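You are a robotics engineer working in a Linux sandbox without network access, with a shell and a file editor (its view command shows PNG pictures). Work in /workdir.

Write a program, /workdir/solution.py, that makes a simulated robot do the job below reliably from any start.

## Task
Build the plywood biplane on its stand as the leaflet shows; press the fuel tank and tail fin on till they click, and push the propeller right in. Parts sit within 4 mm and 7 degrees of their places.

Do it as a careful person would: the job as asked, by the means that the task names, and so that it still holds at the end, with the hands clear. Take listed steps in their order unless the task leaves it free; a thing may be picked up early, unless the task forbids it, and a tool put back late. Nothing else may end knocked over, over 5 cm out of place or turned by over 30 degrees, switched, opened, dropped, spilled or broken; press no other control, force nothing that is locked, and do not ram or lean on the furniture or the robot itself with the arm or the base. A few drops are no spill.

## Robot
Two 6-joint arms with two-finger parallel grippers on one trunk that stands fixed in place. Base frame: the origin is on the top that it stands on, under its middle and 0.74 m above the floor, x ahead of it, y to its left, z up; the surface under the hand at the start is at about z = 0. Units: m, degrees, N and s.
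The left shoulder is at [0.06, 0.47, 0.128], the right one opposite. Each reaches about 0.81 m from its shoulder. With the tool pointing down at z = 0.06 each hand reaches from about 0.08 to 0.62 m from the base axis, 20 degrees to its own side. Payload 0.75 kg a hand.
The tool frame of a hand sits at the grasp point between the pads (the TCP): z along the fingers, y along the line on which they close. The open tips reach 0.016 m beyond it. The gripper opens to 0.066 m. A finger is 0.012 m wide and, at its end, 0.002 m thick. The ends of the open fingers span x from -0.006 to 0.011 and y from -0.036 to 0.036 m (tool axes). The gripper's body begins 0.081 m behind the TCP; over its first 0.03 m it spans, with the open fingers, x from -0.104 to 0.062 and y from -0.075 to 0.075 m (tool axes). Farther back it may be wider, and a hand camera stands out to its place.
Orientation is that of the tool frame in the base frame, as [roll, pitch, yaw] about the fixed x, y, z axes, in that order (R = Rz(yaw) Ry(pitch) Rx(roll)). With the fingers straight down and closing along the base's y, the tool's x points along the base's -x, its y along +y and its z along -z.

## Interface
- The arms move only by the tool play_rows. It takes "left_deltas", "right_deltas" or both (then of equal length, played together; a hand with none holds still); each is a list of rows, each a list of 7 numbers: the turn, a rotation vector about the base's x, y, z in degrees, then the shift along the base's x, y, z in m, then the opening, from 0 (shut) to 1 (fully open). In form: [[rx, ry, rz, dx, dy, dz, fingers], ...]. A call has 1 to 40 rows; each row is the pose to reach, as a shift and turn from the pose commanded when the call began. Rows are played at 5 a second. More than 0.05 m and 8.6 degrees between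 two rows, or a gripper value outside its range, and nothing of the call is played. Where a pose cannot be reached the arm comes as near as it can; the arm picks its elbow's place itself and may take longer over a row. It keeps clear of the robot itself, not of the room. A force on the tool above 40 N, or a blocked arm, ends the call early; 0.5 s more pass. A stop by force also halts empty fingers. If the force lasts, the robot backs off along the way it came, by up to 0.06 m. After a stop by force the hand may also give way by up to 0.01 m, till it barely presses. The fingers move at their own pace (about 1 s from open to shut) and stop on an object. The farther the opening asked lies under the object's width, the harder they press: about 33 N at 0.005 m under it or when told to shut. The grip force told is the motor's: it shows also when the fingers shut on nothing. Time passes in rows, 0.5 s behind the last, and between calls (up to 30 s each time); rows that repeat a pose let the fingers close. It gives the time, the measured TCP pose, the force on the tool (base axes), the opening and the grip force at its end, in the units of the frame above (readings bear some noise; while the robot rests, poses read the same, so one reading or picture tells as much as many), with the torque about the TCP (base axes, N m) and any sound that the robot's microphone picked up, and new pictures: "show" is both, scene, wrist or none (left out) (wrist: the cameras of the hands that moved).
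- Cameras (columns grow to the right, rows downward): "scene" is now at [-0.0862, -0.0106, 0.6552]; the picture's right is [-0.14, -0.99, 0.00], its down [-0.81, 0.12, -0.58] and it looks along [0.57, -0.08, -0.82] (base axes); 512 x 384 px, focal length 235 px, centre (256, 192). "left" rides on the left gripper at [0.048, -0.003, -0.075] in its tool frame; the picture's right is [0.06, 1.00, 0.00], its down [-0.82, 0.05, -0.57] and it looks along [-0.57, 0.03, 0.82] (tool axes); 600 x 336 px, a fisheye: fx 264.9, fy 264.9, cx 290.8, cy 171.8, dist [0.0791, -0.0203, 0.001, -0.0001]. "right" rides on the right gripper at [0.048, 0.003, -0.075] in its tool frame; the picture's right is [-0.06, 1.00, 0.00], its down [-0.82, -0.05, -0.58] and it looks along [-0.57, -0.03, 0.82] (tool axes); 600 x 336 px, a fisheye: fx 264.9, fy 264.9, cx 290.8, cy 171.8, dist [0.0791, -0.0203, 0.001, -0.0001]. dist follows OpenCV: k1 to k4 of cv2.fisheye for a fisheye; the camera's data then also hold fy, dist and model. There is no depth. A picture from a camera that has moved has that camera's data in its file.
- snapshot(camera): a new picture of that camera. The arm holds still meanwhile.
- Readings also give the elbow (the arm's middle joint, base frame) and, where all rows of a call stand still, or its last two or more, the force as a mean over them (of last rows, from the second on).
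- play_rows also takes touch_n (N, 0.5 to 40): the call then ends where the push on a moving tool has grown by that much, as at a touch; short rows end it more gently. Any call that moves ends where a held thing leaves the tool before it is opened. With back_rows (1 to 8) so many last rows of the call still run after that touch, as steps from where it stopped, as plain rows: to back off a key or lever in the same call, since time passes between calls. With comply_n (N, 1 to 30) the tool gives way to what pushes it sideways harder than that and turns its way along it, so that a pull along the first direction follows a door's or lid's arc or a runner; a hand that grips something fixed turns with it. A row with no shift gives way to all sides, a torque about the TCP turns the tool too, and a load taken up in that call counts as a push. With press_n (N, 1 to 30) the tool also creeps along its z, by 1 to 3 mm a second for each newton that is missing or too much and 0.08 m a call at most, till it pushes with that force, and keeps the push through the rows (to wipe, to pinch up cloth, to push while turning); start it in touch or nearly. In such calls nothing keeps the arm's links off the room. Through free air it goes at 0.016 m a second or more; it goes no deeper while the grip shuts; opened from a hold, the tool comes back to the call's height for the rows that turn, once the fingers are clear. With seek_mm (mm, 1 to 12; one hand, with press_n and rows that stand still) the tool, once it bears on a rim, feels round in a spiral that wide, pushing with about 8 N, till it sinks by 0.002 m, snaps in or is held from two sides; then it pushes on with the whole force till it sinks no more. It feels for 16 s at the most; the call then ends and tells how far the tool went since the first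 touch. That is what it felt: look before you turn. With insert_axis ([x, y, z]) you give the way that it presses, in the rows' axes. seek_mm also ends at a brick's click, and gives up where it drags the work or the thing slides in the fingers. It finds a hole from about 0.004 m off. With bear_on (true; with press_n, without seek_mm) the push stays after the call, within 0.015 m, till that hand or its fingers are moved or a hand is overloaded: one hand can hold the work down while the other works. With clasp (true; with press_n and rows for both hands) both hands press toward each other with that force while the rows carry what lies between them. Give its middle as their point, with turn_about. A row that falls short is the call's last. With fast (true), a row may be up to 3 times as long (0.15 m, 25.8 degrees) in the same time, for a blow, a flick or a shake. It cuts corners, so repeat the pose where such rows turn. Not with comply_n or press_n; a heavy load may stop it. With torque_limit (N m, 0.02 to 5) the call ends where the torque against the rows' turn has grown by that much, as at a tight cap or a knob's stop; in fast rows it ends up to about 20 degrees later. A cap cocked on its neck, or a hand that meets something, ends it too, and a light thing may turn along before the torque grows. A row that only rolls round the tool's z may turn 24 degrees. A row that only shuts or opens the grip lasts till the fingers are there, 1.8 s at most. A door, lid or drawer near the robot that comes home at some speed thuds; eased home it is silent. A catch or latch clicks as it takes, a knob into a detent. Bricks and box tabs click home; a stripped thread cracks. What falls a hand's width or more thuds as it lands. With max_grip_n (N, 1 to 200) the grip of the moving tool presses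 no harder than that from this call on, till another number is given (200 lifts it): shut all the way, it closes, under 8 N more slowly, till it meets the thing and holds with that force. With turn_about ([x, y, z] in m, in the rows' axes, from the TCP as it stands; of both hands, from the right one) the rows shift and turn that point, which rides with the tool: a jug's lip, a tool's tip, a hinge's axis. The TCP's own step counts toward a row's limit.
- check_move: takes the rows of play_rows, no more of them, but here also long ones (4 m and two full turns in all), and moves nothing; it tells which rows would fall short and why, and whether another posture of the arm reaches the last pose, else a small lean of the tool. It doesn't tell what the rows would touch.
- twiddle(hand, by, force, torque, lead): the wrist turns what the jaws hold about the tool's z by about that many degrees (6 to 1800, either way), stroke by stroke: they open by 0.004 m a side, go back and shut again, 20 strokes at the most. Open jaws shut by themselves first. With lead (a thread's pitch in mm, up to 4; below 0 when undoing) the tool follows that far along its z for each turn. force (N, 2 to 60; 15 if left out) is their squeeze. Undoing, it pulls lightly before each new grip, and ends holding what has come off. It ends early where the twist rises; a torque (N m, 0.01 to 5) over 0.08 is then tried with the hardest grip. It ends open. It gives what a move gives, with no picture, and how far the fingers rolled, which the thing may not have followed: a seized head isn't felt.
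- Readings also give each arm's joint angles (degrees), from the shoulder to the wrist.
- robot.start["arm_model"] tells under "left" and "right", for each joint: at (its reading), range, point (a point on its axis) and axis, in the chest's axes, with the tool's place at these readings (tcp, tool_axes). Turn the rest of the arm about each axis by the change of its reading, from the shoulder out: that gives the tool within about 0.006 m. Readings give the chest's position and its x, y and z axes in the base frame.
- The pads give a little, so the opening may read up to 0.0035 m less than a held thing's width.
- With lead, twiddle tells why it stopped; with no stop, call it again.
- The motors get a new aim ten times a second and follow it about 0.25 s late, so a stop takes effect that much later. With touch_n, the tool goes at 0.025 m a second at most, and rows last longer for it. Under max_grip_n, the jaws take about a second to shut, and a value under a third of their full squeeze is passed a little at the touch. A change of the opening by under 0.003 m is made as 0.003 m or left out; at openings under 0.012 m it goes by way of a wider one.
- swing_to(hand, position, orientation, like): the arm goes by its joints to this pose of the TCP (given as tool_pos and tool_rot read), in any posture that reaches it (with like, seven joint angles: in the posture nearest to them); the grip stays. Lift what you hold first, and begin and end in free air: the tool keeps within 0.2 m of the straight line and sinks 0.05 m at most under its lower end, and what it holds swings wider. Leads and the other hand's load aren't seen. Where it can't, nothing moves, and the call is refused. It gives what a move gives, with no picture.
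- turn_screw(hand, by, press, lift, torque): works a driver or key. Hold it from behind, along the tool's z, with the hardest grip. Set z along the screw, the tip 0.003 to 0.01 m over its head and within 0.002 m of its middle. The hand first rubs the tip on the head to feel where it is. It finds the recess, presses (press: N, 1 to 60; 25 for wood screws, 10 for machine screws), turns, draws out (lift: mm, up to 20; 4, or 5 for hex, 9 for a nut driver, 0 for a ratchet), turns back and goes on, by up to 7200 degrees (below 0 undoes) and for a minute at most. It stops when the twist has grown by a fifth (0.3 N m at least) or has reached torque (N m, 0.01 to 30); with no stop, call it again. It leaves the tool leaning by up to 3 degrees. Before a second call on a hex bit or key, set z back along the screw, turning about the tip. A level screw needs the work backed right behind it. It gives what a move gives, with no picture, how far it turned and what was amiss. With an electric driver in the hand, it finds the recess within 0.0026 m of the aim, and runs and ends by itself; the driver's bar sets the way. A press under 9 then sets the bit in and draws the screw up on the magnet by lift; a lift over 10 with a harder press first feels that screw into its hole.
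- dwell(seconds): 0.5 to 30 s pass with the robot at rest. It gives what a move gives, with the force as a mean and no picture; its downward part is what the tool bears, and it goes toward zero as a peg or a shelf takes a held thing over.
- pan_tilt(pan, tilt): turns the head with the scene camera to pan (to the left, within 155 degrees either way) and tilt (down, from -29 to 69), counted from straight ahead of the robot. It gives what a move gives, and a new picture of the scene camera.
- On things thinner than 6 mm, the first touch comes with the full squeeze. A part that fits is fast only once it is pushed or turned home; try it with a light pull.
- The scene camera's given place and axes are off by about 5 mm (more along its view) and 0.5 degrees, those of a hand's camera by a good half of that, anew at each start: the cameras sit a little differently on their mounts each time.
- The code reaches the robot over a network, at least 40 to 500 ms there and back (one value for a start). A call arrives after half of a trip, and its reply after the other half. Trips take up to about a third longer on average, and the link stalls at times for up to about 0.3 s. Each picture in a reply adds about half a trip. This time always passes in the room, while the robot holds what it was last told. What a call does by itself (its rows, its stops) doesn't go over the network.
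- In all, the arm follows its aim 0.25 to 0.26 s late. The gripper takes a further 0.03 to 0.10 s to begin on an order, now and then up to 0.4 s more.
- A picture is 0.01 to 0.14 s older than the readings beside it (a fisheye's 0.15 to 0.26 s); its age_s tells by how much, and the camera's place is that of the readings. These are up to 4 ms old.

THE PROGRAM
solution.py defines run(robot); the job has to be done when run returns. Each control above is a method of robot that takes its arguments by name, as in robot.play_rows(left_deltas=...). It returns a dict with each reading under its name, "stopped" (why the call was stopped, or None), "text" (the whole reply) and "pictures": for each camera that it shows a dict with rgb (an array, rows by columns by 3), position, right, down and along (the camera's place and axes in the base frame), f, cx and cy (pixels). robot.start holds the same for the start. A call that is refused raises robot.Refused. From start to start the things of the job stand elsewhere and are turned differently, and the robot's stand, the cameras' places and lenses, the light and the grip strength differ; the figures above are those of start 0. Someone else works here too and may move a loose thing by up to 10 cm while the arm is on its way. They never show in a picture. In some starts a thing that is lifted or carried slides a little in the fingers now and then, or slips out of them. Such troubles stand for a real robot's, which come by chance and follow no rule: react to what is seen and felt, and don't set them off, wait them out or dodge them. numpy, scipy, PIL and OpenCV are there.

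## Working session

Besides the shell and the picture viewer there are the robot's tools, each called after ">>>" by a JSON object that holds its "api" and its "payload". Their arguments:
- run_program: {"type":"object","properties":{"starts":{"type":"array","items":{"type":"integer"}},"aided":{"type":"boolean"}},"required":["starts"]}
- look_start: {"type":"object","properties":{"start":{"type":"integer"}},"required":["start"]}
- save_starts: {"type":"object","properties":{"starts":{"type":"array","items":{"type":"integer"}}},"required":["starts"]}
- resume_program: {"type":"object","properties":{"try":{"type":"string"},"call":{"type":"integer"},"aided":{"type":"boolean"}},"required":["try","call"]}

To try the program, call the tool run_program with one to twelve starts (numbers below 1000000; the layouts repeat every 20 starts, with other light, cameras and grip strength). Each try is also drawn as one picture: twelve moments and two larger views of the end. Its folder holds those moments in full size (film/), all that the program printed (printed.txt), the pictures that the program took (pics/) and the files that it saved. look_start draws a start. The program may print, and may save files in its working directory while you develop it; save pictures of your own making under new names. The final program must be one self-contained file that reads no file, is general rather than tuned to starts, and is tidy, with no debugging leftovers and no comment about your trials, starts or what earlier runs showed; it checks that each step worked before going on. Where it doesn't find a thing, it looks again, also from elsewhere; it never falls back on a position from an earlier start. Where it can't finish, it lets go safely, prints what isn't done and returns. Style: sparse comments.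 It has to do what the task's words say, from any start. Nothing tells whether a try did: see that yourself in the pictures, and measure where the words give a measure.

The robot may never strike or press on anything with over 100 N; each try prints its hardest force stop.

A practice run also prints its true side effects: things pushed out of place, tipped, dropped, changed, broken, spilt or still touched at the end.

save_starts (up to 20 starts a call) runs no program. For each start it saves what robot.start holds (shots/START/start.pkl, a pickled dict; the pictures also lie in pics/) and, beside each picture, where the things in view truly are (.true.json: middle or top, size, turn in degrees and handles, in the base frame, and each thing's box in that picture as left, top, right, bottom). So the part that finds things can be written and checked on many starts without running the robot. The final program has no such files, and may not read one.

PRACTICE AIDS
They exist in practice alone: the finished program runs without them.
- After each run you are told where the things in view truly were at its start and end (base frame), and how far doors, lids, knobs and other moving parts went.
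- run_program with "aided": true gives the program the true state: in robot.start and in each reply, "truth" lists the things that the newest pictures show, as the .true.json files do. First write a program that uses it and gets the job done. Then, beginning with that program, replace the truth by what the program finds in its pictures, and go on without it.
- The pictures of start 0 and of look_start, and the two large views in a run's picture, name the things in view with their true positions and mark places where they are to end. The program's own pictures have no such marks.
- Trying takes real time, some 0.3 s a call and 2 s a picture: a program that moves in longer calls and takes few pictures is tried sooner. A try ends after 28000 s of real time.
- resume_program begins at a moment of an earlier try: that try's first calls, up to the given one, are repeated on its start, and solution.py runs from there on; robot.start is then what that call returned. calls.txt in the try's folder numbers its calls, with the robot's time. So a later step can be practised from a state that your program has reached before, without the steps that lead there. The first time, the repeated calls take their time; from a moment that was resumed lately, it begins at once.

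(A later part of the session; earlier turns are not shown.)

View /workdir/tmp/o.png

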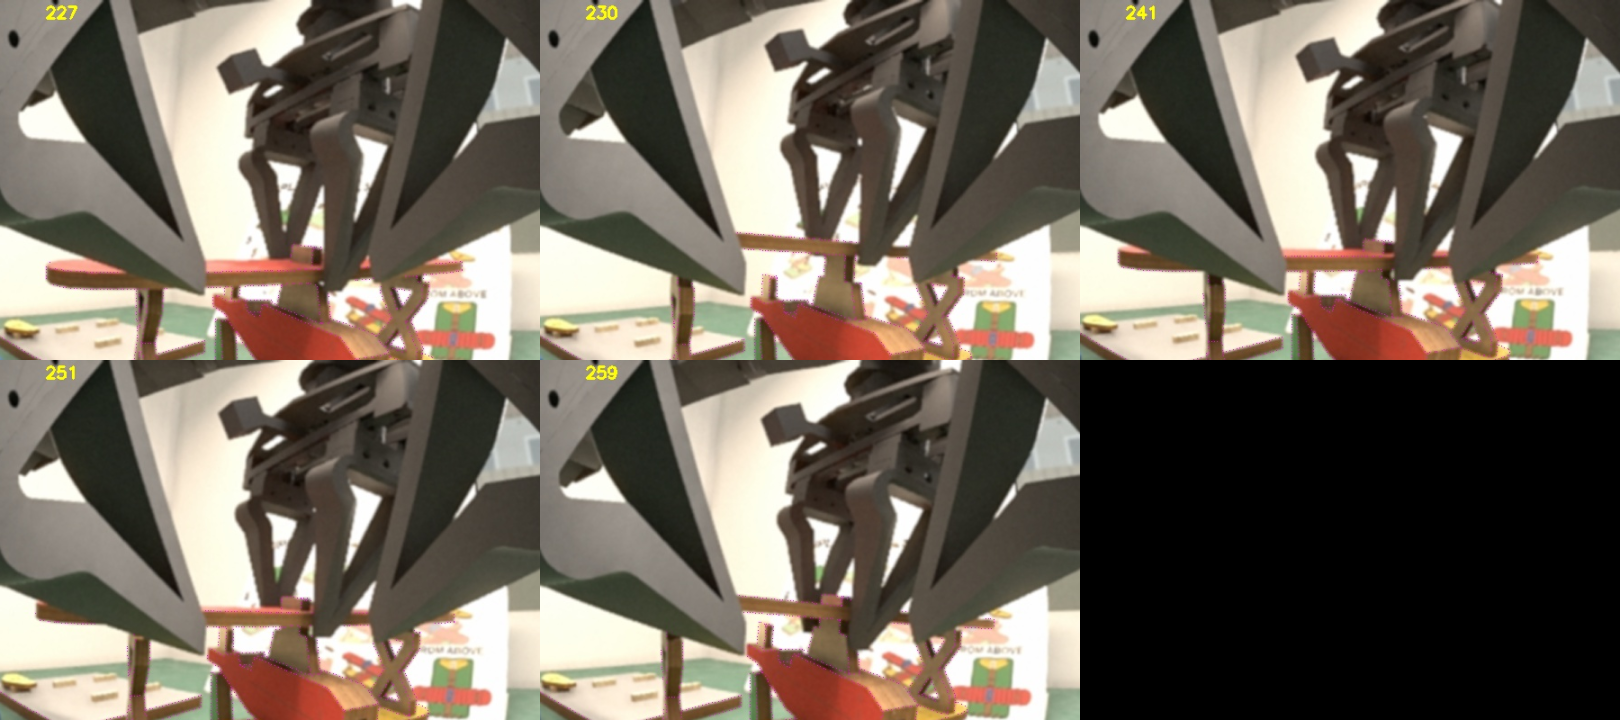

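```bash
cd /workdir; ls; wc -l src/*.py; cat src/a_kin.py src/b_geo.py src/c_parts.py
```

```text
lib
pics
runs
shots
solution.py
src
start0
tmp
  135 src/a_kin.py
  161 src/b_geo.py
   78 src/c_parts.py
  333 src/d_world.py
   49 src/e_arm.py
  209 src/f_rig.py
  216 src/g_plan.py
  344 src/h_find.py
  181 src/i_job.py
 1706 total
"""Builds the plywood biplane on its stand.

The edges of known shapes are fitted to the pictures; one filter holds the poses of all things and the
errors of the arms. Grips, hand-overs and paths are planned on that model.
"""
import functools
import itertools

import cv2
import numpy as np
from scipy.spatial import ConvexHull
from scipy.spatial.transform import Rotation

MM, DEG = 1e-3, np.pi / 180
X, Y, Z = np.eye(3)
norm = np.linalg.norm


class Trouble(Exception):
    pass


# ---------------------------------------------------------------- poses and arm kinematics

def rx(a):
    c, s = np.cos(a), np.sin(a)
    return np.array([[1, 0, 0], [0, c, -s], [0, s, c]])


def ry(a):
    c, s = np.cos(a), np.sin(a)
    return np.array([[c, 0, s], [0, 1, 0], [-s, 0, c]])


def rz(a):
    c, s = np.cos(a), np.sin(a)
    return np.array([[c, -s, 0], [s, c, 0], [0, 0, 1]])


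def turn(w):
    return Rotation.from_rotvec(w).as_matrix()


def rotvec(R):
    return Rotation.from_matrix(R).as_rotvec()


def skew(v):
    return np.array([[0, -v[2], v[1]], [v[2], 0, -v[0]], [-v[1], v[0], 0]])


def unit(v):
    return v / (norm(v) + 1e-12)


def pose(R=None, p=(0, 0, 0)):
    T = np.eye(4)
    T[:3, 3] = p
    if R is not None:
        T[:3, :3] = R
    return T


def inv(T):
    return pose(T[:3, :3].T, -T[:3, 3] @ T[:3, :3])


def apply(T, p):
    return p @ T[:3, :3].T + T[:3, 3]


def shifted(T, d):
    return pose(T[:3, :3], T[:3, 3] + d)


def nudged(T, x):
    return pose(turn(x[3:]) @ T[:3, :3], T[:3, 3] + x[:3])


def between(A, B):
    """The shift and turn that lead from A to B."""
    return np.r_[B[:3, 3] - A[:3, 3], rotvec(B[:3, :3] @ A[:3, :3].T)]


def about(p):
    """Takes a small shift and turn about p to the same motion about the origin."""
    A = np.eye(6)
    A[:3, 3:] = skew(p)
    return A


def spread(shift, angle):
    """A covariance from standard deviations in mm and degrees."""
    return np.diag(np.r_[np.ones(3) * shift * MM, np.ones(3) * angle * DEG] ** 2)


SHOULDER = {'left': np.array([.06, .47, .128]), 'right': np.array([.06, -.47, .128])}
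UPPER_ARM, FOREARM, WRIST_TO_TCP = np.array([.05955, 0, .3]), .3, .1998
LOWEST, HIGHEST = np.array([-130, -75, 21, -165, 10, -165]) * DEG, np.array([130, 66, 160, 165, 120, 165]) * DEG
DOWN = np.diag([-1., 1, -1])


def chain(side, q):
    """The tool's pose, and a point on each joint's axis with its direction."""
    s = SHOULDER[side]
    R0 = rz(q[0])
    elbow = s + R0 @ ry(q[1]) @ UPPER_ARM
    R2 = R0 @ ry(q[1] + q[2])
    wrist = elbow + R2[:, 2] * FOREARM
    R4 = R2 @ rz(q[3]) @ ry(q[4])
    T = pose(R4 @ rz(q[5]), wrist + R4[:, 2] * WRIST_TO_TCP)
    return T, np.array([s, s, elbow, wrist, wrist, wrist]), np.array([Z, R0[:, 1], R0[:, 1], R2[:, 2], R4[:, 1], R4[:, 2]])


def fk(side, q):
    return chain(side, q)[0]


def ik(side, T):
    """Joint angles for a pose; beyond its reach the arm is stretched."""
    d = T[:3, 3] - T[:3, 2] * WRIST_TO_TCP - SHOULDER[side]
    upper, offset = norm(UPPER_ARM), np.arctan2(UPPER_ARM[0], UPPER_ARM[2])
    bend = np.arccos(min(max((d @ d - upper ** 2 - FOREARM ** 2) / (2 * upper * FOREARM), -1), 1))
    q0 = np.arctan2(d[1], d[0])
    q1 = np.arctan2(np.hypot(d[0], d[1]), d[2]) - np.arctan2(FOREARM * np.sin(bend), upper + FOREARM * np.cos(bend)) - offset
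    M = (rz(q0) @ ry(q1 + bend + offset)).T @ T[:3, :3]
    return np.array([q0, q1, bend + offset, np.arctan2(M[1, 2], M[0, 2]),
                     np.arctan2(np.hypot(M[0, 2], M[1, 2]), M[2, 2]), np.arctan2(M[2, 1], -M[2, 0])])


def gravity_torques(side, q):
    T, points, axes = chain(side, q)
    masses = [(1, .9, points[1] * .25 + points[2] * .75), (2, .7, points[2] * .4 + points[3] * .6),
              (5, .8, points[3] + T[:3, 2] * .09 - T[:3, 0] * .01)]
    return sum((np.cross(c - points, -9.81 * m * Z) * axes).sum(1) * (np.arange(6) <= j) for j, m, c in masses)
from a_kin import *
# ---------------------------------------------------------------- shapes

# name: colour when lit from above beside the mat's, and the range of its shades
COLOURS = {'mat': ((109, 135, 112), .45, 1.35), 'edge': ((128, 86, 56), .3, 1.6), 'ply': ((208, 182, 138), .33, 1.5),
           'grey': ((165, 157, 150), .5, 1.45), 'green': ((112, 175, 104), .35, 1.4), 'yellow': ((212, 159, 48), .55, 1.5),
           'red': ((159, 53, 42), .4, 1.5), 'white': ((232, 224, 212), .42, 1.5), 'blue': ((74, 118, 172), .25, 1.5),
           'dark': ((66, 61, 58), .15, 1.6), 'brass': ((150, 112, 45), .3, 1.8)}
MATERIALS = list(COLOURS)
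MAT, DARK, GREY, WHITE = map(MATERIALS.index, ('mat', 'dark', 'grey', 'white'))


class Prism:
    """An outline with holes (in mm), drawn out along an axis. Quiet ones only hide and block."""

    def __init__(self, axis, lo, hi, rings, cap, side='edge', quiet=False):
        self.order = {'x': [1, 2, 0], 'y': [0, 2, 1], 'z': [0, 1, 2]}[axis]
        self.back, self.quiet, self.rings = np.argsort(self.order), quiet, []
        for k, ring in enumerate(rings):
            p = np.array(ring, float) * MM
            area = np.sum(p[:, 0] * np.roll(p[:, 1], -1) - p[:, 1] * np.roll(p[:, 0], -1))
            self.rings.append(p if (area > 0) == (k == 0) else p[::-1])
        self.a = np.vstack(self.rings)
        self.e = np.vstack([np.roll(p, -1, 0) - p for p in self.rings])
        self.n = np.c_[self.e[:, ::-1] * [1, -1] / norm(self.e, axis=1)[:, None], np.zeros(len(self.e))]
        self.span = np.array([[*self.a.min(0), lo * MM], [*self.a.max(0), hi * MM]])
        self.box = self.span[:, self.back]
        self.normals = np.vstack([self.n, -Z, Z])[:, self.back]
        self.materials = np.array([MATERIALS.index(m) for m in [side] * len(self.n) + [cap] * 2])

    def inside(self, p):
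        y = p[:, 1:2] - self.a[:, 1]
        crossed = (y >= 0) != (y >= self.e[:, 1])
        return (crossed & (p[:, :1] < self.a[:, 0] + y * self.e[:, 0] / (self.e[:, 1] + 1e-15))).sum(1) % 2 == 1

    def hit(self, o, d):
        """Distance and face for rays from o along d."""
        o, d = o[self.order], d[:, self.order] + 1e-12
        near, far = np.sort((self.span[:, 2:] - o[2]) / d[:, 2], axis=0)
        w = self.a - o[:2]
        facing = d[:, :1] * self.e[:, 1] - d[:, 1:2] * self.e[:, 0] + 1e-18
        t = (w[:, 0] * self.e[:, 1] - w[:, 1] * self.e[:, 0]) / facing
        u = (w[:, 0] * d[:, 1:2] - w[:, 1] * d[:, :1]) / facing
        t[(facing > 0) | (u < 0) | (u > 1) | (t < np.maximum(near, 0)[:, None]) | (t > far[:, None])] = np.inf
        cap = (near > 0) & self.inside(o[:2] + d[:, :2] * near[:, None])
        return np.where(cap, near, t.min(1)), np.where(cap, len(self.n) + (d[:, 2] < 0), t.argmin(1))

    def distance(self, p):
        p = p[:, self.order]
        w = p[:, None, :2] - self.a
        u = np.clip((w * self.e).sum(2) / (self.e ** 2).sum(1), 0, 1)
        flat = np.sqrt(((w - u[..., None] * self.e) ** 2).sum(2).min(1)) * np.where(self.inside(p), -1, 1)
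        along = np.maximum(self.span[0, 2] - p[:, 2], p[:, 2] - self.span[1, 2])
        return np.hypot(np.maximum(flat, 0), np.maximum(along, 0)) + np.minimum(np.maximum(flat, along), 0)

    def edges(self):
        """Rows of start, end and the normals of the two faces that meet there."""
        rows, k, (lo, hi) = [], 0, self.span[:, 2]
        for ring in self.rings:
            n = self.n[k:k + len(ring)]
            k += len(ring)
            for i, (p, q) in enumerate(zip(ring, np.roll(ring, -1, 0))):
                rows += [[[*p, lo], [*q, lo], n[i], -Z], [[*p, hi], [*q, hi], n[i], Z], [[*p, lo], [*p, hi], n[i], n[i - 1]]]
        return np.array(rows)[:, :, self.back]


class Hull:
    """The convex body round some points (in mm)."""

    def __init__(self, points, material, quiet=True):
        self.hull, self.quiet = ConvexHull(np.array(points, float) * MM), quiet
        planes = np.unique(self.hull.equations.round(7), axis=0)
        self.normals, self.offsets = planes[:, :3], planes[:, 3]
        self.materials = np.full(len(planes), MATERIALS.index(material))
        self.box = np.array([self.hull.min_bound, self.hull.max_bound])

    def hit(self, o, d):
        facing = d @ self.normals.T + 1e-15
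        t = -(self.normals @ o + self.offsets) / facing
        enter, leave = np.where(facing < 0, t, -np.inf), np.where(facing > 0, t, np.inf).min(1)
        near = enter.max(1)
        return np.where((near > 0) & (near < leave), near, np.inf), enter.argmax(1)

    def distance(self, p):
        return (p @ self.normals.T + self.offsets).max(1)

    def edges(self):
        h, n = self.hull, self.hull.equations[:, :3]
        return np.array([[*h.points[np.delete(h.simplices[i], k)], n[i], n[j]]
                         for i, row in enumerate(h.neighbors) for k, j in enumerate(row) if i < j and n[i] @ n[j] < .9999])


def along_edges(lines, step):
    length = norm(lines[:, 1] - lines[:, 0], axis=1)
    count = np.maximum(np.round(length / step), 1).astype(int)
    which = np.repeat(np.arange(len(count)), count)
    u = np.concatenate([(np.arange(c) + .5) / c for c in count])[:, None]
    return which, lines[which, 0] * (1 - u) + lines[which, 1] * u, (length / count)[which]


class Shape:
    def __init__(self, *pieces, step=4 * MM):
        self.pieces = pieces
        self.boxes = np.array([p.box for p in pieces])
        self.lo, self.hi = self.boxes[:, 0].min(0), self.boxes[:, 1].max(0)
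        self.mid, self.radius = (self.lo + self.hi) / 2, norm(self.hi - self.lo) / 2
        self.materials, self.area = np.unique(np.concatenate([p.materials for p in pieces])), np.prod(np.sort(self.hi - self.lo)[1:])
        lines = np.vstack([p.edges() for p in pieces])
        self.corners = np.unique(lines[:, :2].reshape(-1, 3), axis=0)
        self.skin = np.vstack([self.corners, along_edges(lines[norm(lines[:, 1] - lines[:, 0], axis=1) > step * 1.2], step)[1]])
        shown = np.concatenate([np.full(len(p.edges()), not p.quiet) for p in pieces])
        self.lines = lines[shown] if shown.any() else lines[:1]
        self.line, self.p, self.gap = along_edges(self.lines, 1.2 * MM)
        a, b, self.n1, self.n2 = self.lines[self.line].transpose(1, 0, 2)
        self.t = (b - a) / norm(b - a, axis=1)[:, None]
        self.crease = (self.n1 * self.n2).sum(1) < .75

    def nearest(self, p, limit):
        """The least distance of the points, if it is under the limit."""
        p = p[((p > self.lo - limit) & (p < self.hi + limit)).all(1)]
        for piece in self.pieces if len(p) else ():
            near = p[((p > piece.box[0] - max(limit, 0)) & (p < piece.box[1] + max(limit, 0))).all(1)]
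            if len(near):
                limit = min(limit, piece.distance(near).min())
        return limit


def gap(first, second, limit):
    """The least distance between two lists of (shape, pose), if it is under the limit."""
    for a, A in first:
        centre = apply(A, a.mid)
        for b, B in second:
            local = (centre - B[:3, 3]) @ B[:3, :3]
            if norm(np.maximum(np.maximum(b.lo - local, local - b.hi), 0)) < a.radius + limit:
                M = inv(B) @ A
                limit = a.nearest(apply(inv(M), b.skin), b.nearest(apply(M, a.skin), limit))
    return limit


def cast(bodies, o, d, floor=True):
    """First hits of rays on (shape, pose) pairs or the table: distance, body, face, material, normal."""
    t = np.where((d[:, 2] < -1e-3) & floor, -o[2] / np.minimum(d[:, 2], -1e-3), 9.)
    body, face, material = np.full(len(d), -1), np.zeros(len(d), int), np.full(len(d), MAT)
    normal = np.tile(Z, (len(d), 1))
    for i, (shape, T) in enumerate(bodies):
        c = apply(T, shape.mid) - o
        some = np.flatnonzero(c @ c - np.maximum(d @ c, 0) ** 2 < shape.radius ** 2)
        if not len(some):
            continue
        start, way = (o - T[:3, 3]) @ T[:3, :3], d[some] @ T[:3, :3]
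        over = np.ascontiguousarray(1 / (way.T + 1e-12))
        for j, piece in enumerate(shape.pieces):
            t0, t1 = (piece.box - start)[..., None] * over
            k = np.flatnonzero(np.maximum(np.minimum(t0, t1).max(0), 0) < np.minimum(np.maximum(t0, t1).min(0), t[some]) + 1e-9)
            if len(k):
                far, f = piece.hit(start, way[k])
                first = far < t[some[k]]
                k, f = some[k[first]], f[first]
                t[k], body[k], face[k] = far[first], i, (i + 1) * 10000 + j * 100 + f
                material[k], normal[k] = piece.materials[f], piece.normals[f] @ T[:3, :3].T
    return t, body, face, material, normal
from b_geo import *
# ---------------------------------------------------------------- the kit (mm; x along the span, y to the tail, z up)

def rect(w, h, x=0, y=0):
    return [(x - w / 2, y - h / 2), (x + w / 2, y - h / 2), (x + w / 2, y + h / 2), (x - w / 2, y + h / 2)]


def rounded(w, h, r, y=0, steps=3):
    return [(sx * (w / 2 - r) + r * np.cos(a), y + sy * (h / 2 - r) + r * np.sin(a))
            for k, (sx, sy) in enumerate([(1, 1), (-1, 1), (-1, -1), (1, -1)]) for a in (k + np.arange(steps + 1) / steps) * np.pi / 2]


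def disc(r, steps, y):
    return [(r * np.cos(a), y + r * np.sin(a)) for a in np.arange(steps) * 2 * np.pi / steps]


def mirrored(half):
    return half + [(-x, y) for x, y in half[::-1] if x]


def tab(a, b, top):
    return [(a, top - 1.25), (a + 1.25, top), (b - 1.25, top), (b, top - 1.25)]


def block(x, y, z, material='dark'):
    return Hull([(a, b, c) for a in x for b in y for c in z], material)


def wing(span, chord, corner, colour):
    slots = [rect(SLOT, 20), rect(SLOT, 26, 78), rect(SLOT, 26, -78)]
    return Shape(Prism('z', 0, 6, [rounded(span, chord, corner), *slots], colour))


def finger(sign):
    blade = [(x, sign * y, z) for x, y, z in [(-.9, 0, 16), (8.9, 0, 16), (8.9, 2, 16), (-.9, 2, 16),
                                              (-19.6, 5.2, -37), (20.8, 5.2, -37), (20.8, 20.4, -37), (-19.6, 20.4, -37)]]
    knuckle = [(x, sign * y, z) for x, z in [(-19, -37), (22, -37), (29, -43), (30, -52), (25, -60), (22, -82), (-22, -82), (-26, -58)] for y in (5.5, 24)]
    shape = Shape(Hull(blade, 'dark', quiet=False), Hull(knuckle, 'dark'))
    shape.crease[:] = False
    return shape


SLOT = 6.1
BLADE = [(0, 0), (5, 1.35), (8.3, 4), (22, 2), (38, 5), (42, 10), (38, 15), (22, 18), (8.3, 16), (5, 18.65), (0, 20)]
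SHAPES = {
    'stand': Shape(Prism('z', 1.8, 20, [rounded(124, 184, 14), rect(24.2, SLOT, 0, -26)], 'green'),
                   Prism('x', -6, 6, [[(60, 20), (82, 20), (77, 82), (65, 82)]], 'green')),
    'wing board': Shape(Prism('z', 0, 16, [rounded(260, 200, 6)], 'grey')),
    'fuselage board': Shape(Prism('z', 0, 16, [rounded(250, 190, 6), rect(24, 6, -66, -48), rect(6, 26, 16.5, -46), rect(6, 26, 54.5, -46)], 'grey'),
                            Prism('x', 76, 90, [[(-40, 16), (-20, 16), (-20, 50), (-26, 50), (-26, 40), (-34, 40), (-34, 50), (-40, 50)]], 'ply', quiet=True),
                            block((93, 105), (-36, -24), (16, 33), 'ply'), block((-54, -34), (49, 55), (16, 29), 'ply'),
                            block((45, 61), (44, 60), (16, 33), 'ply')),
    'leaflet': Shape(Prism('x', -210, 210, [[(-96, 0), (96, 0), (70, 265), (60, 265)]], 'white', 'white'), step=15 * MM),
    'undercarriage': Shape(
        Prism('y', -3, 3, [mirrored([(12, 0), (12, 12), (17, 12), (17, 23), (38, 23), (38, 33), (13.4, 46)]), [(-15.4, 31), (15.4, 31), (0, 40.3)]], 'ply'),
        Prism('z', 46, 52, [rounded(30, 36, 3.2, steps=2)], 'ply'),
        Prism('x', -3, 3, [[(-10, 52), *tab(-10, 10, 71), (10, 52)]], 'ply'),
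        *[Prism('x', x, x + 6, [disc(15, 20, 28)], 'dark', 'dark') for x in (38, -44)],
        *[Prism('x', x, x + 2, [disc(5, 8, 28)], 'red', quiet=True) for x in (44, -46)]),
    'lower wing': wing(204, 42, 17, 'yellow'),
    'upper wing': wing(240, 48, 20.5, 'red'),
    'fuselage': Shape(
        Prism('x', -9.25, 9.25, [[(-83.5, 28.7), (-72.8, 34.7), (-2.9, 34.7), (1.1, 25.7), (17.1, 25.7), (21.1, 32.7), (49.2, 25.7), (83.2, 25.7),
                                  (83.2, 16), (58, 16), (1.5, 0), (-61.5, 0), (-74.8, 2), (-83.5, 9.8)]], 'red'),
        Prism('x', -3, 3, [[(-50.5, 34.7), (-45, 51.9), (-38.9, 51.9), *tab(-38.9, -18.9, 70), (-18.9, 51.9), (-12.8, 51.9), (-7.2, 34.7)]], 'ply'),
        Prism('x', -3, 3, [[(60.1, 25.7), *tab(60.1, 76.1, 43.7), (76.1, 25.7)]], 'ply')),
    'strut': Shape(Prism('x', -3, 3, [mirrored([(11.8, 0), (13, 1.2), (13, 6), (18, 6), (18, 16.5), (6, 32), (18, 47.5), (18, 58), (13, 58), (13, 62.8), (11.8, 64)]),
                                      [(-10, 51.8), (10, 51.8), (0, 37)], [(-10, 12.2), (10, 12.2), (0, 27)]], 'ply')),
    'tailplane': Shape(Prism('z', 0, 6, [mirrored([(9.2, -17), (40, -1), (44, 7), (40, 17)]), rect(SLOT, 16)], 'yellow')),
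    'tank': Shape(Prism('z', 0, 12.8, [rounded(20, 36, 6.5), rect(SLOT, 20)], 'blue', 'blue')),
    'fin': Shape(Prism('z', 0, 12.9, [rounded(16, 28, 3, -1.2, 2), rect(SLOT, 16, 0, -1.2)], 'white', 'white'),
                 Prism('x', -3, 3, [[(-13.9, 12.9), (1.9, 41), (10.9, 42.8), (15.8, 35.8), (12.7, 12.9)]], 'white', 'white')),
    'propeller': Shape(Prism('y', -11.5, -5.5, [mirrored(BLADE)], 'edge'), Prism('y', -5.5, 17, [disc(3, 12, 10)], 'brass', 'brass'),
                       Hull([(x, y, z) for r, y in ((8, -11.5), (7, -14), (3, -17.5)) for x, z in disc(r, 10, 10)], 'red')),
}
FINGERS, PAD = (finger(1), finger(-1)), np.array([4, 0, 12]) * MM
PALM = Shape(block((-26, 26), (-76, 76), (-112, -81)), block((-30, 30), (-30, 30), (-200, -112)),
             block((-105, -26), (-26, 26), (-135, -72)), block((26, 63), (-14, 14), (-95, -76)), step=8 * MM)
```

```bash
cd /workdir; cat src/d_world.py src/e_arm.py
```

```text
from c_parts import *
# ---------------------------------------------------------------- pictures

def tones(rgb):
    v = np.log(rgb + 8.)
    return np.stack([v[..., 0] - v[..., 1], v[..., 2] - v[..., 1], v.mean(-1)], -1)


LEVELS = tones(np.stack(np.meshgrid(*[((np.arange(40) + .5) / 2.5) ** 2] * 3, indexing='ij'), -1).reshape(-1, 3)).astype(np.float32)


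def colour_table(mat):
    """How unlike each colour is to each material, in a light that gives the mat this colour."""
    table = []
    for colour, darkest, brightest in COLOURS.values():
        shades = np.outer(np.geomspace(darkest, brightest, 9), np.array(colour) * mat / COLOURS['mat'][0])
        glare = np.maximum(shades.max(1, keepdims=True) - 230, 0) * .45 + shades.mean(1, keepdims=True) * .1
        cost = np.inf
        for t in tones(np.minimum(np.vstack([shades, shades + glare]), 255)).astype(np.float32):
            chroma = .045 + .085 * np.hypot(t[0], t[1]) + 2 * np.exp(-t[2])
            bleached = 7 * max(1 - abs(t[0] / tones(mat)[0]) / .7, 0) * (not table)
            cost = np.minimum(cost, (LEVELS - t) ** 2 @ np.float32([chroma ** -2, chroma ** -2, .16 ** -2]) + bleached)
        table.append(cost / 2)
    return np.array(table).T


class Picture:
    def __init__(self, data, camera):
        self.camera, self.lens = camera, data.get('dist')
        self.f, self.c = data['f'], np.array([data['cx'], data['cy']]) - .5
        self.image = cv2.GaussianBlur(np.asarray(data['rgb'], np.float32), (0, 0), .7)
        self.size = np.array(self.image.shape[1::-1])
        some = self.image[::3, ::3].reshape(-1, 3)
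        tone, centre = tones(some), tones(camera.mat)
        for width in (.15, .09, .07):
            mat = (norm(tone[:, :2] - centre[:2], axis=1) < width) & (tone[:, 0] < -.08) & (tone[:, 2] > 4)
            centre = np.median(tone[mat], 0) if mat.any() else centre
        mat = np.percentile(some[mat], 60, axis=0) if mat.sum() > 800 else camera.mat
        if camera.table is None or abs(np.log(mat / camera.mat)).max() > .12:
            camera.mat, camera.table = mat, colour_table(mat)
        self.table = camera.table

    def bend(self, a):
        return a * np.polyval([*self.lens[::-1], 1], a * a)

    def project(self, p):
        if self.lens is None:
            return p[..., :2] / np.maximum(p[..., 2:], 1e-3) * self.f + self.c
        r = np.hypot(p[..., 0], p[..., 1]) + 1e-12
        return p[..., :2] * (self.f * self.bend(np.minimum(np.arctan2(r, p[..., 2]), 1.7)) / r)[..., None] + self.c

    def rays(self, uv):
        v = (uv - self.c) / self.f
        r, angles = norm(v, axis=-1) + 1e-12, np.linspace(0, 1.7, 400)
        a = np.arctan(r) if self.lens is None else np.interp(r, self.bend(angles), angles)
        return np.concatenate([v * (np.sin(a) / r)[..., None], np.cos(a)[..., None]], -1)

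    def within(self, uv, rim=4):
        inside = ((uv > rim) & (uv < self.size - 1 - rim)).all(-1)
        return inside if self.lens is None else inside & (norm(uv - self.c, axis=-1) < 285)

    def sample(self, uv):
        flat = uv.reshape(len(uv), -1, 2).astype(np.float32)
        return cv2.remap(self.image, flat[..., 0], flat[..., 1], cv2.INTER_LINEAR, borderMode=cv2.BORDER_REPLICATE).reshape(*uv.shape[:-1], 3)

    @staticmethod
    def index(rgb):
        return (np.sqrt(rgb) * 2.5).astype(int) @ [1600, 40, 1]


class Outline:
    """Points on the edges of a thing that the camera should see, and the edges that the picture has near them."""

    def __init__(self, picture, view, own, others, centre, spacing=4.):
        bodies, eye, rows = own + others, view[:3, 3], []
        for i, (s, T) in enumerate(own):
            v = (eye - T[:3, 3]) @ T[:3, :3] - s.p
            first, second = (v * s.n1).sum(1) > 0, (v * s.n2).sum(1) > 0
            k = np.flatnonzero((first != second) | (first & s.crease))
            M = inv(view) @ T
            p = apply(M, s.p[k])
            uv, depth = picture.project(p), norm(p, axis=1)
            t = (picture.project(p + 1e-4 * s.t[k] @ M[:3, :3].T) - uv) * 1e4
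            scale = norm(t, axis=1) + 1e-9
            run = np.floor(np.cumsum(scale * s.gap[k]) / spacing)
            m = picture.within(uv) & (p[:, 2] > .005) & (np.diff(run, prepend=0) > 0) & (scale * depth > .25 * picture.f)
            rows.append((p[m], uv[m], (t / scale[:, None])[m], depth[m], s.line[k[m]] + 1000 * i))
        p, uv, t, depth, line = (np.concatenate(c) for c in zip(*rows))
        n = t[:, ::-1] * [1, -1]
        probes = picture.rays(uv[:, None] + n[:, None] * np.array([-2.6, -.15, .15, 2.6])[:, None]).reshape(-1, 3)
        far, body, face, material, normal = (a.reshape(len(p), 4, *a.shape[1:]) for a in cast(bodies, eye, probes @ view[:3, :3].T))
        mine = (body >= 0) & (body < len(own))

        def alike(a, b):
            return (material[:, a] == material[:, b]) & ((normal[:, a] * normal[:, b]).sum(1) > .75)

        m = (far[:, 1:3].min(1) > depth - .8 * MM) & mine[:, 1:3].any(1) & ~alike(1, 2) & ~alike(0, 3)
        m &= ~((material == DARK) & ~mine & (far < depth[:, None])).any(1)
        self.picture, self.count = picture, m.sum()
        self.uv, self.n, self.t, self.depth, self.line = uv[m], n[m], t[m], depth[m], line[m]
        self.material, self.up, self.mine = material[m][:, ::3], normal[m][:, ::3, 2], mine[m][:, ::3]
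        self.clean = (alike(0, 1) & alike(2, 3))[m]
        self.plain = (self.material[:, 0] != self.material[:, 1]) | (abs(self.up[:, 0] - self.up[:, 1]) > .5)
        slope = np.stack([((picture.project(p[m] + 1e-5 * a) - self.uv) * self.n).sum(1) * 1e5 for a in view[:3, :3]], 1)
        self.slope = np.c_[slope, np.cross(apply(view, p[m]) - centre, slope)]

    def search(self, reach):
        s = np.arange(-reach - 2.5, reach + 2.6, .5)
        uv = self.uv[:, None, None] + self.n[:, None, None] * s[:, None, None] + self.t[:, None, None] * np.array([-1.2, 0, 1.2])[:, None]
        rgb = self.picture.sample(uv).mean(2)
        step = rgb[:, 6:-2] - rgb[:, 2:-6]
        size = norm(step, axis=2)
        contrast = size / np.sqrt(rgb[:, 4:-4].mean(2) + 20)
        index, floor = Picture.index(rgb), np.where(self.mine, .1, .4)
        worth = contrast ** 2 / (contrast ** 2 + 1.)
        for side, cut in enumerate((slice(0, -8), slice(8, None))):
            unlike = self.picture.table[index[:, cut], self.material[:, side, None]]
            worth = worth * (floor[:, side, None] + (1 - floor[:, side, None]) / (1 + (unlike / 4) ** 2))
        light = np.log(np.array([np.mean(c[0]) for c in COLOURS.values()])[self.material] * (.55 + .45 * np.maximum(self.up, 0))) @ [-1, 1]
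        worth = np.where(step.sum(2) * light[:, None] < -.4 * abs(step.sum(2)), worth * .3, worth)
        a, b, c = size[:, :-2], size[:, 1:-1], size[:, 2:]
        worth = np.where((b >= a) & (b > c), worth[:, 1:-1], 0)
        place = s[5:-5] + .25 * np.clip((a - c) / np.minimum(a - 2 * b + c, -1e-6), -1, 1)
        best = np.argsort(-worth, axis=1)[:, :2 + int(reach / 6)]
        self.worth, self.place = np.take_along_axis(worth, best, 1), np.take_along_axis(place, best, 1)
        crowd = np.bincount(self.line)[self.line]
        self.weight = np.where(self.clean, 1, .2) / (.3 ** 2 + crowd * (.15 ** 2 + (.07 * MM * self.picture.f / self.depth) ** 2))
        self.vote = np.where(self.clean, 1, .4) * np.where(self.plain, 1, .3)

    def pull(self, motions, radius):
        """For each trial motion and point: how well it finds an edge, and where."""
        w = self.worth * np.exp(-.5 * ((self.place - (motions @ self.slope.T)[..., None]) / radius) ** 2)
        return w.sum(-1), (w * self.place).sum(-1) / (w.sum(-1) + 1e-9)

    def equations(self, motions, radius):
        found, place = self.pull(motions, radius)
        w = found / (found + .15) * (self.weight if radius < 1.5 else self.vote * min(1, 60 / self.count) / radius ** 2)
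        weighted = w[:, None] * self.slope.T
        return weighted @ self.slope, (weighted @ place[..., None])[..., 0]

    def support(self, motions, radius=1.):
        found = self.pull(motions, radius)[0]
        return np.minimum(found / .5, 1) @ self.vote / self.vote.sum()


class Fit:
    """The pose near the expected one at which a thing's edges lie best on the picture's."""

    def __init__(self, picture, own, others, centre, cov):
        view, stiff = picture.camera.pose(), np.linalg.inv(cov)
        noise = np.random.default_rng(0).normal(size=(150, 6)) @ np.linalg.cholesky(cov).T
        self.motion, self.support, self.score, self.count, self.information = np.zeros(6), 0, 0, 0, np.zeros((6, 6))
        for narrowing in (1, .3, .08, .02):
            M = nudged(pose(p=centre), self.motion) @ pose(p=-centre)
            edges = Outline(picture, view, [(s, M @ T) for s, T in own], others, centre + self.motion[:3])
            if edges.count < 12:
                self.support = self.score = self.count = 0
                return
            sigma = narrowing * np.sqrt(((edges.slope @ cov) * edges.slope).sum(1).mean())
            edges.search(np.clip(round(3 * sigma), 3, 45))
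            trials = np.vstack([np.zeros(6), noise[:int(min(150, 6 * sigma ** 2))] * narrowing * 1.2])
            for radius in [*np.geomspace(max(sigma / 2.5, 1.6), 1.6, 2 + int(min(sigma / 2, 4))), 1.1, .9]:
                H, b = edges.equations(trials, radius)
                trials = np.linalg.solve(H + stiff, (b - stiff @ self.motion)[..., None])[..., 0]
                total = trials + self.motion
                score = edges.support(trials, radius) - .15 / min(edges.count, 60) * ((total @ stiff) * total).sum(1)
                keep = np.argsort(-score)[:max(4, len(trials) // 2)]
                trials, H, score = trials[keep], H[keep], score[keep]
            self.motion, self.information, self.count = self.motion + trials[0], H[0], edges.count
            self.support, self.score = edges.support(trials[:1])[0], score[0]
            if abs(edges.slope @ trials[0]).max() < 2.5:
                return


# ---------------------------------------------------------------- what is known of the room

class Thing:
    """Something with an uncertain pose on its parent."""

    def __init__(self, world, name, T, cov, parent=None):
        self.world, self.name, self.T, self.parent = world, name, T, parent
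        self.shape, self.at = SHAPES.get(name), world.add(self, cov)
        self.fit, self.seen, self.found = None, False, True

    def pose(self):
        return self.T if self.parent is None else self.parent.pose() @ self.T

    def centre(self):
        return apply(self.pose(), self.shape.mid)

    def bodies(self):
        return [(self.shape, self.pose())] if self.shape and self.known() else []

    def known(self):
        return self.found and (self.parent is None or self.parent.known())

    def marks(self, camera):
        """The bodies whose edges this camera is to follow."""
        return self.bodies() if self.name != 'leaflet' else []

    def frame(self):
        return about(self.pose()[:3, 3]) @ np.kron(np.eye(2), np.eye(3) if self.parent is None else self.parent.pose()[:3, :3])

    def jacobian(self):
        J = np.zeros((6, len(self.world.cov))) if self.parent is None else self.parent.jacobian()
        J[:, self.at] += self.frame()
        return J

    def correct(self, x):
        self.T = nudged(self.T, x)

    def loosen(self, cov, frame=None):
        """Adds uncertainty that is given in the axes of a frame and about its origin."""
        frame = self.pose() if frame is None else frame
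        A = np.linalg.solve(self.frame(), about(frame[:3, 3]) @ np.kron(np.eye(2), frame[:3, :3]))
        self.world.cov[self.at, self.at] += A @ cov @ A.T

    def doubt(self):
        """How it may have moved unnoticed: a covariance and its frame."""
        if self.parent is None:
            loose = self.shape.radius < .1 or self.name.endswith('wing')
            return spread(np.array([3, 3, 1 if loose else .01]), np.array([2, 2, 4] if loose else [.02, .02, 1.5])), pose(p=self.pose()[:3, 3])
        if self.parent.shape is None:
            return spread(np.array([1.5, .5, 1.5]), np.array([1.5, 4, 1.5])), self.parent.pose() @ pose(p=PAD)
        return spread(1.5, 2), self.pose()

    def reset(self, T, cov, parent=None):
        self.T, self.parent, P = T, parent, self.world.cov
        P[self.at], P[:, self.at] = 0, 0
        P[self.at, self.at] = cov

    def attach(self, parent, relabel=np.eye(4)):
        T, J, F = self.pose() @ relabel, self.jacobian(), np.eye(len(self.world.cov))
        self.T, self.parent = T if parent is None else inv(parent.pose()) @ T, parent
        F[self.at] = np.linalg.solve(self.frame(), J if parent is None else J - parent.jacobian())
        self.world.cov = F @ self.world.cov @ F.T


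class Camera(Thing):
    mat, table = np.array(COLOURS['mat'][0], float), None

    @staticmethod
    def stated(data):
        U, _, V = np.linalg.svd(np.array([data['right'], data['down'], data['along']], float).T)
        return pose(U @ V, data['position'])


class World:
    def __init__(self):
        self.things, self.cov, self.mat = [], np.zeros((0, 0)), np.array([[-.02, -.62], [.67, .56]])

    def add(self, thing, cov):
        n = len(self.cov)
        self.cov = np.pad(self.cov, (0, len(cov)))
        self.cov[n:, n:] = cov
        self.things.append(thing)
        return slice(n, n + len(cov))

    def bodies(self, *without):
        return [b for t in self.things if t not in without for b in t.bodies()]

    def correct(self, x):
        for thing in self.things:
            thing.correct(x[thing.at])

    def relation(self, thing, other, point):
        """How the errors move one thing against another, about a point."""
        return about(-point) @ (thing.jacobian() - other.jacobian())

    def constrain(self, G, error, cov):
        gain = self.cov @ G.T @ np.linalg.inv(G @ self.cov @ G.T + cov)
        self.correct(gain @ error)
        self.cov = self.cov - gain @ G @ self.cov

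    def observe(self, picture, focus=()):
        """Fits the things in view one by one, the surest first, and then all together."""
        camera, queue, seen = picture.camera, [], []
        for thing in self.things:
            thing.fit, thing.seen = None, False
            own = thing.marks(camera)
            if own:
                p = np.vstack([apply(inv(camera.pose()) @ T, s.skin[::3]) for s, T in own])
                uv = picture.project(p)
                uv = uv[picture.within(uv, -15) & (p[:, 2] > 0)]
                extent = np.ptp(uv, axis=0).mean() if len(uv) > 4 else 0
                if extent > (8 if thing in focus else 28):
                    queue.append((thing is not camera.parent, thing in focus and thing.shape.radius < .08, -extent, len(queue), thing))
        before, moved = self.cov.copy(), np.zeros(len(self.cov))

        def parts(thing):
            own = thing.marks(camera)
            centre = np.mean([apply(T, s.mid) for s, T in own], 0)
            return own, self.bodies(thing), centre, self.relation(thing, camera, centre)

        for *_, thing in sorted(queue):
            own, others, centre, G = parts(thing)
            S = G @ self.cov @ G.T + spread(.03, .02)
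            fit = Fit(picture, own, others, centre, S)
            for scale, enough in ((1, .93), (9, .65)) if thing in focus else ():
                if fit.support > enough:
                    break
                calm, (cov, frame) = self.cov.copy(), thing.doubt()
                thing.loosen(cov * scale, frame)
                wider = G @ self.cov @ G.T + spread(.03, .02)
                second = Fit(picture, own, others, centre, wider)
                if second.score > max(fit.score + .05, .5) and second.count > .6 * fit.count:
                    fit, S, before = second, wider, before + self.cov - calm
                else:
                    self.cov = calm
            thing.fit, thing.seen = fit, fit.support > (.45 if thing in focus else .55)
            if thing.seen:
                gain = self.cov @ G.T @ np.linalg.inv(S)
                self.correct(gain @ fit.motion)
                moved += gain @ fit.motion
                self.cov = self.cov - gain @ (S - np.linalg.inv(np.linalg.inv(S) + fit.information / 3)) @ gain.T
                seen.append(thing)
        rows = []
        for thing in seen:
            own, others, centre, G = parts(thing)
            edges = Outline(picture, camera.pose(), own, others, centre, 3.)
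            if edges.count > 10:
                edges.search(3)
                rows.append((edges, G))
        x, gain = np.zeros(len(before)), np.eye(len(before))
        for radius in (1.2, 1., .8, .8):
            H, b = np.zeros_like(before), np.zeros_like(x)
            for edges, G in rows:
                Hk, bk = edges.equations((G @ x)[None], radius)
                H, b = H + G.T @ Hk[0] @ G, b + G.T @ bk[0]
            gain = np.linalg.inv(np.eye(len(x)) + before @ H)
            x = gain @ (before @ b - moved)
        self.correct(x)
        self.cov = (gain @ before + before @ gain.T) / 2
from d_world import *
# ---------------------------------------------------------------- arms

OFFSET = np.array([.8, .5, .5, 1.2, 1., 4.]) * DEG
YIELD = np.array([.001, .06, .08, .4, .4, .001]) * DEG
PLAY = np.array([.08, .07, .1, .2, .2, .3]) * DEG


class Arm(Thing):
    """An arm, with what its joints are off by: always, under their load, and just now."""

    def __init__(self, world, side, reply):
        self.side, self.error, self.q, self.held, self.looks = side, np.zeros(18), None, None, 0
        super().__init__(world, side, None, np.diag(np.r_[OFFSET, YIELD, PLAY] ** 2))
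        self.read(reply)
        self.camera = Camera(world, 'camera', inv(self.tool) @ Camera.stated(reply['pictures'][side]), spread(2.5, .35), self)

    def read(self, reply):
        self.tool = pose(Rotation.from_euler('xyz', reply[self.side + '_tool_rot'], degrees=True).as_matrix(), reply[self.side + '_tool_pos'])
        self.width, self.force = reply[self.side + '_width'], np.array(reply[self.side + '_contact_force'])
        q, P = ik(self.side, self.tool), self.world.cov
        if self.q is not None:
            keep, k = np.exp(-abs(q - self.q) / (4 * DEG) - norm(q - self.q) / (30 * DEG)), np.arange(12, 18) + self.at.start
            self.error[12:] *= keep
            P[k] *= keep[:, None]
            P[:, k] *= keep
            P[k, k] += (1 - keep ** 2) * PLAY ** 2
        self.q, self.load = q, gravity_torques(self.side, q)
        self.correct(0)

    def correct(self, x):
        self.error += x
        self.bias = self.error[:6] + self.error[6:12] * self.load + self.error[12:]
        self.T, self.points, self.axes = chain(self.side, self.q + self.bias)

    def jacobian(self):
        J, joints = np.zeros((6, len(self.world.cov))), np.c_[np.cross(self.points, self.axes), self.axes].T
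        J[:, self.at] = np.c_[joints, joints * self.load, joints]
        return J

    def bodies(self):
        return hand(self.T, self.width)

    def marks(self, camera):
        return self.bodies()[:2] if camera is self.camera and self.looks < 3 and self.width > .06 else []


def hand(T, width):
    return [(FINGERS[0], shifted(T, T[:3, 1] * width / 2)), (FINGERS[1], shifted(T, -T[:3, 1] * width / 2)), (PALM, T)]
```

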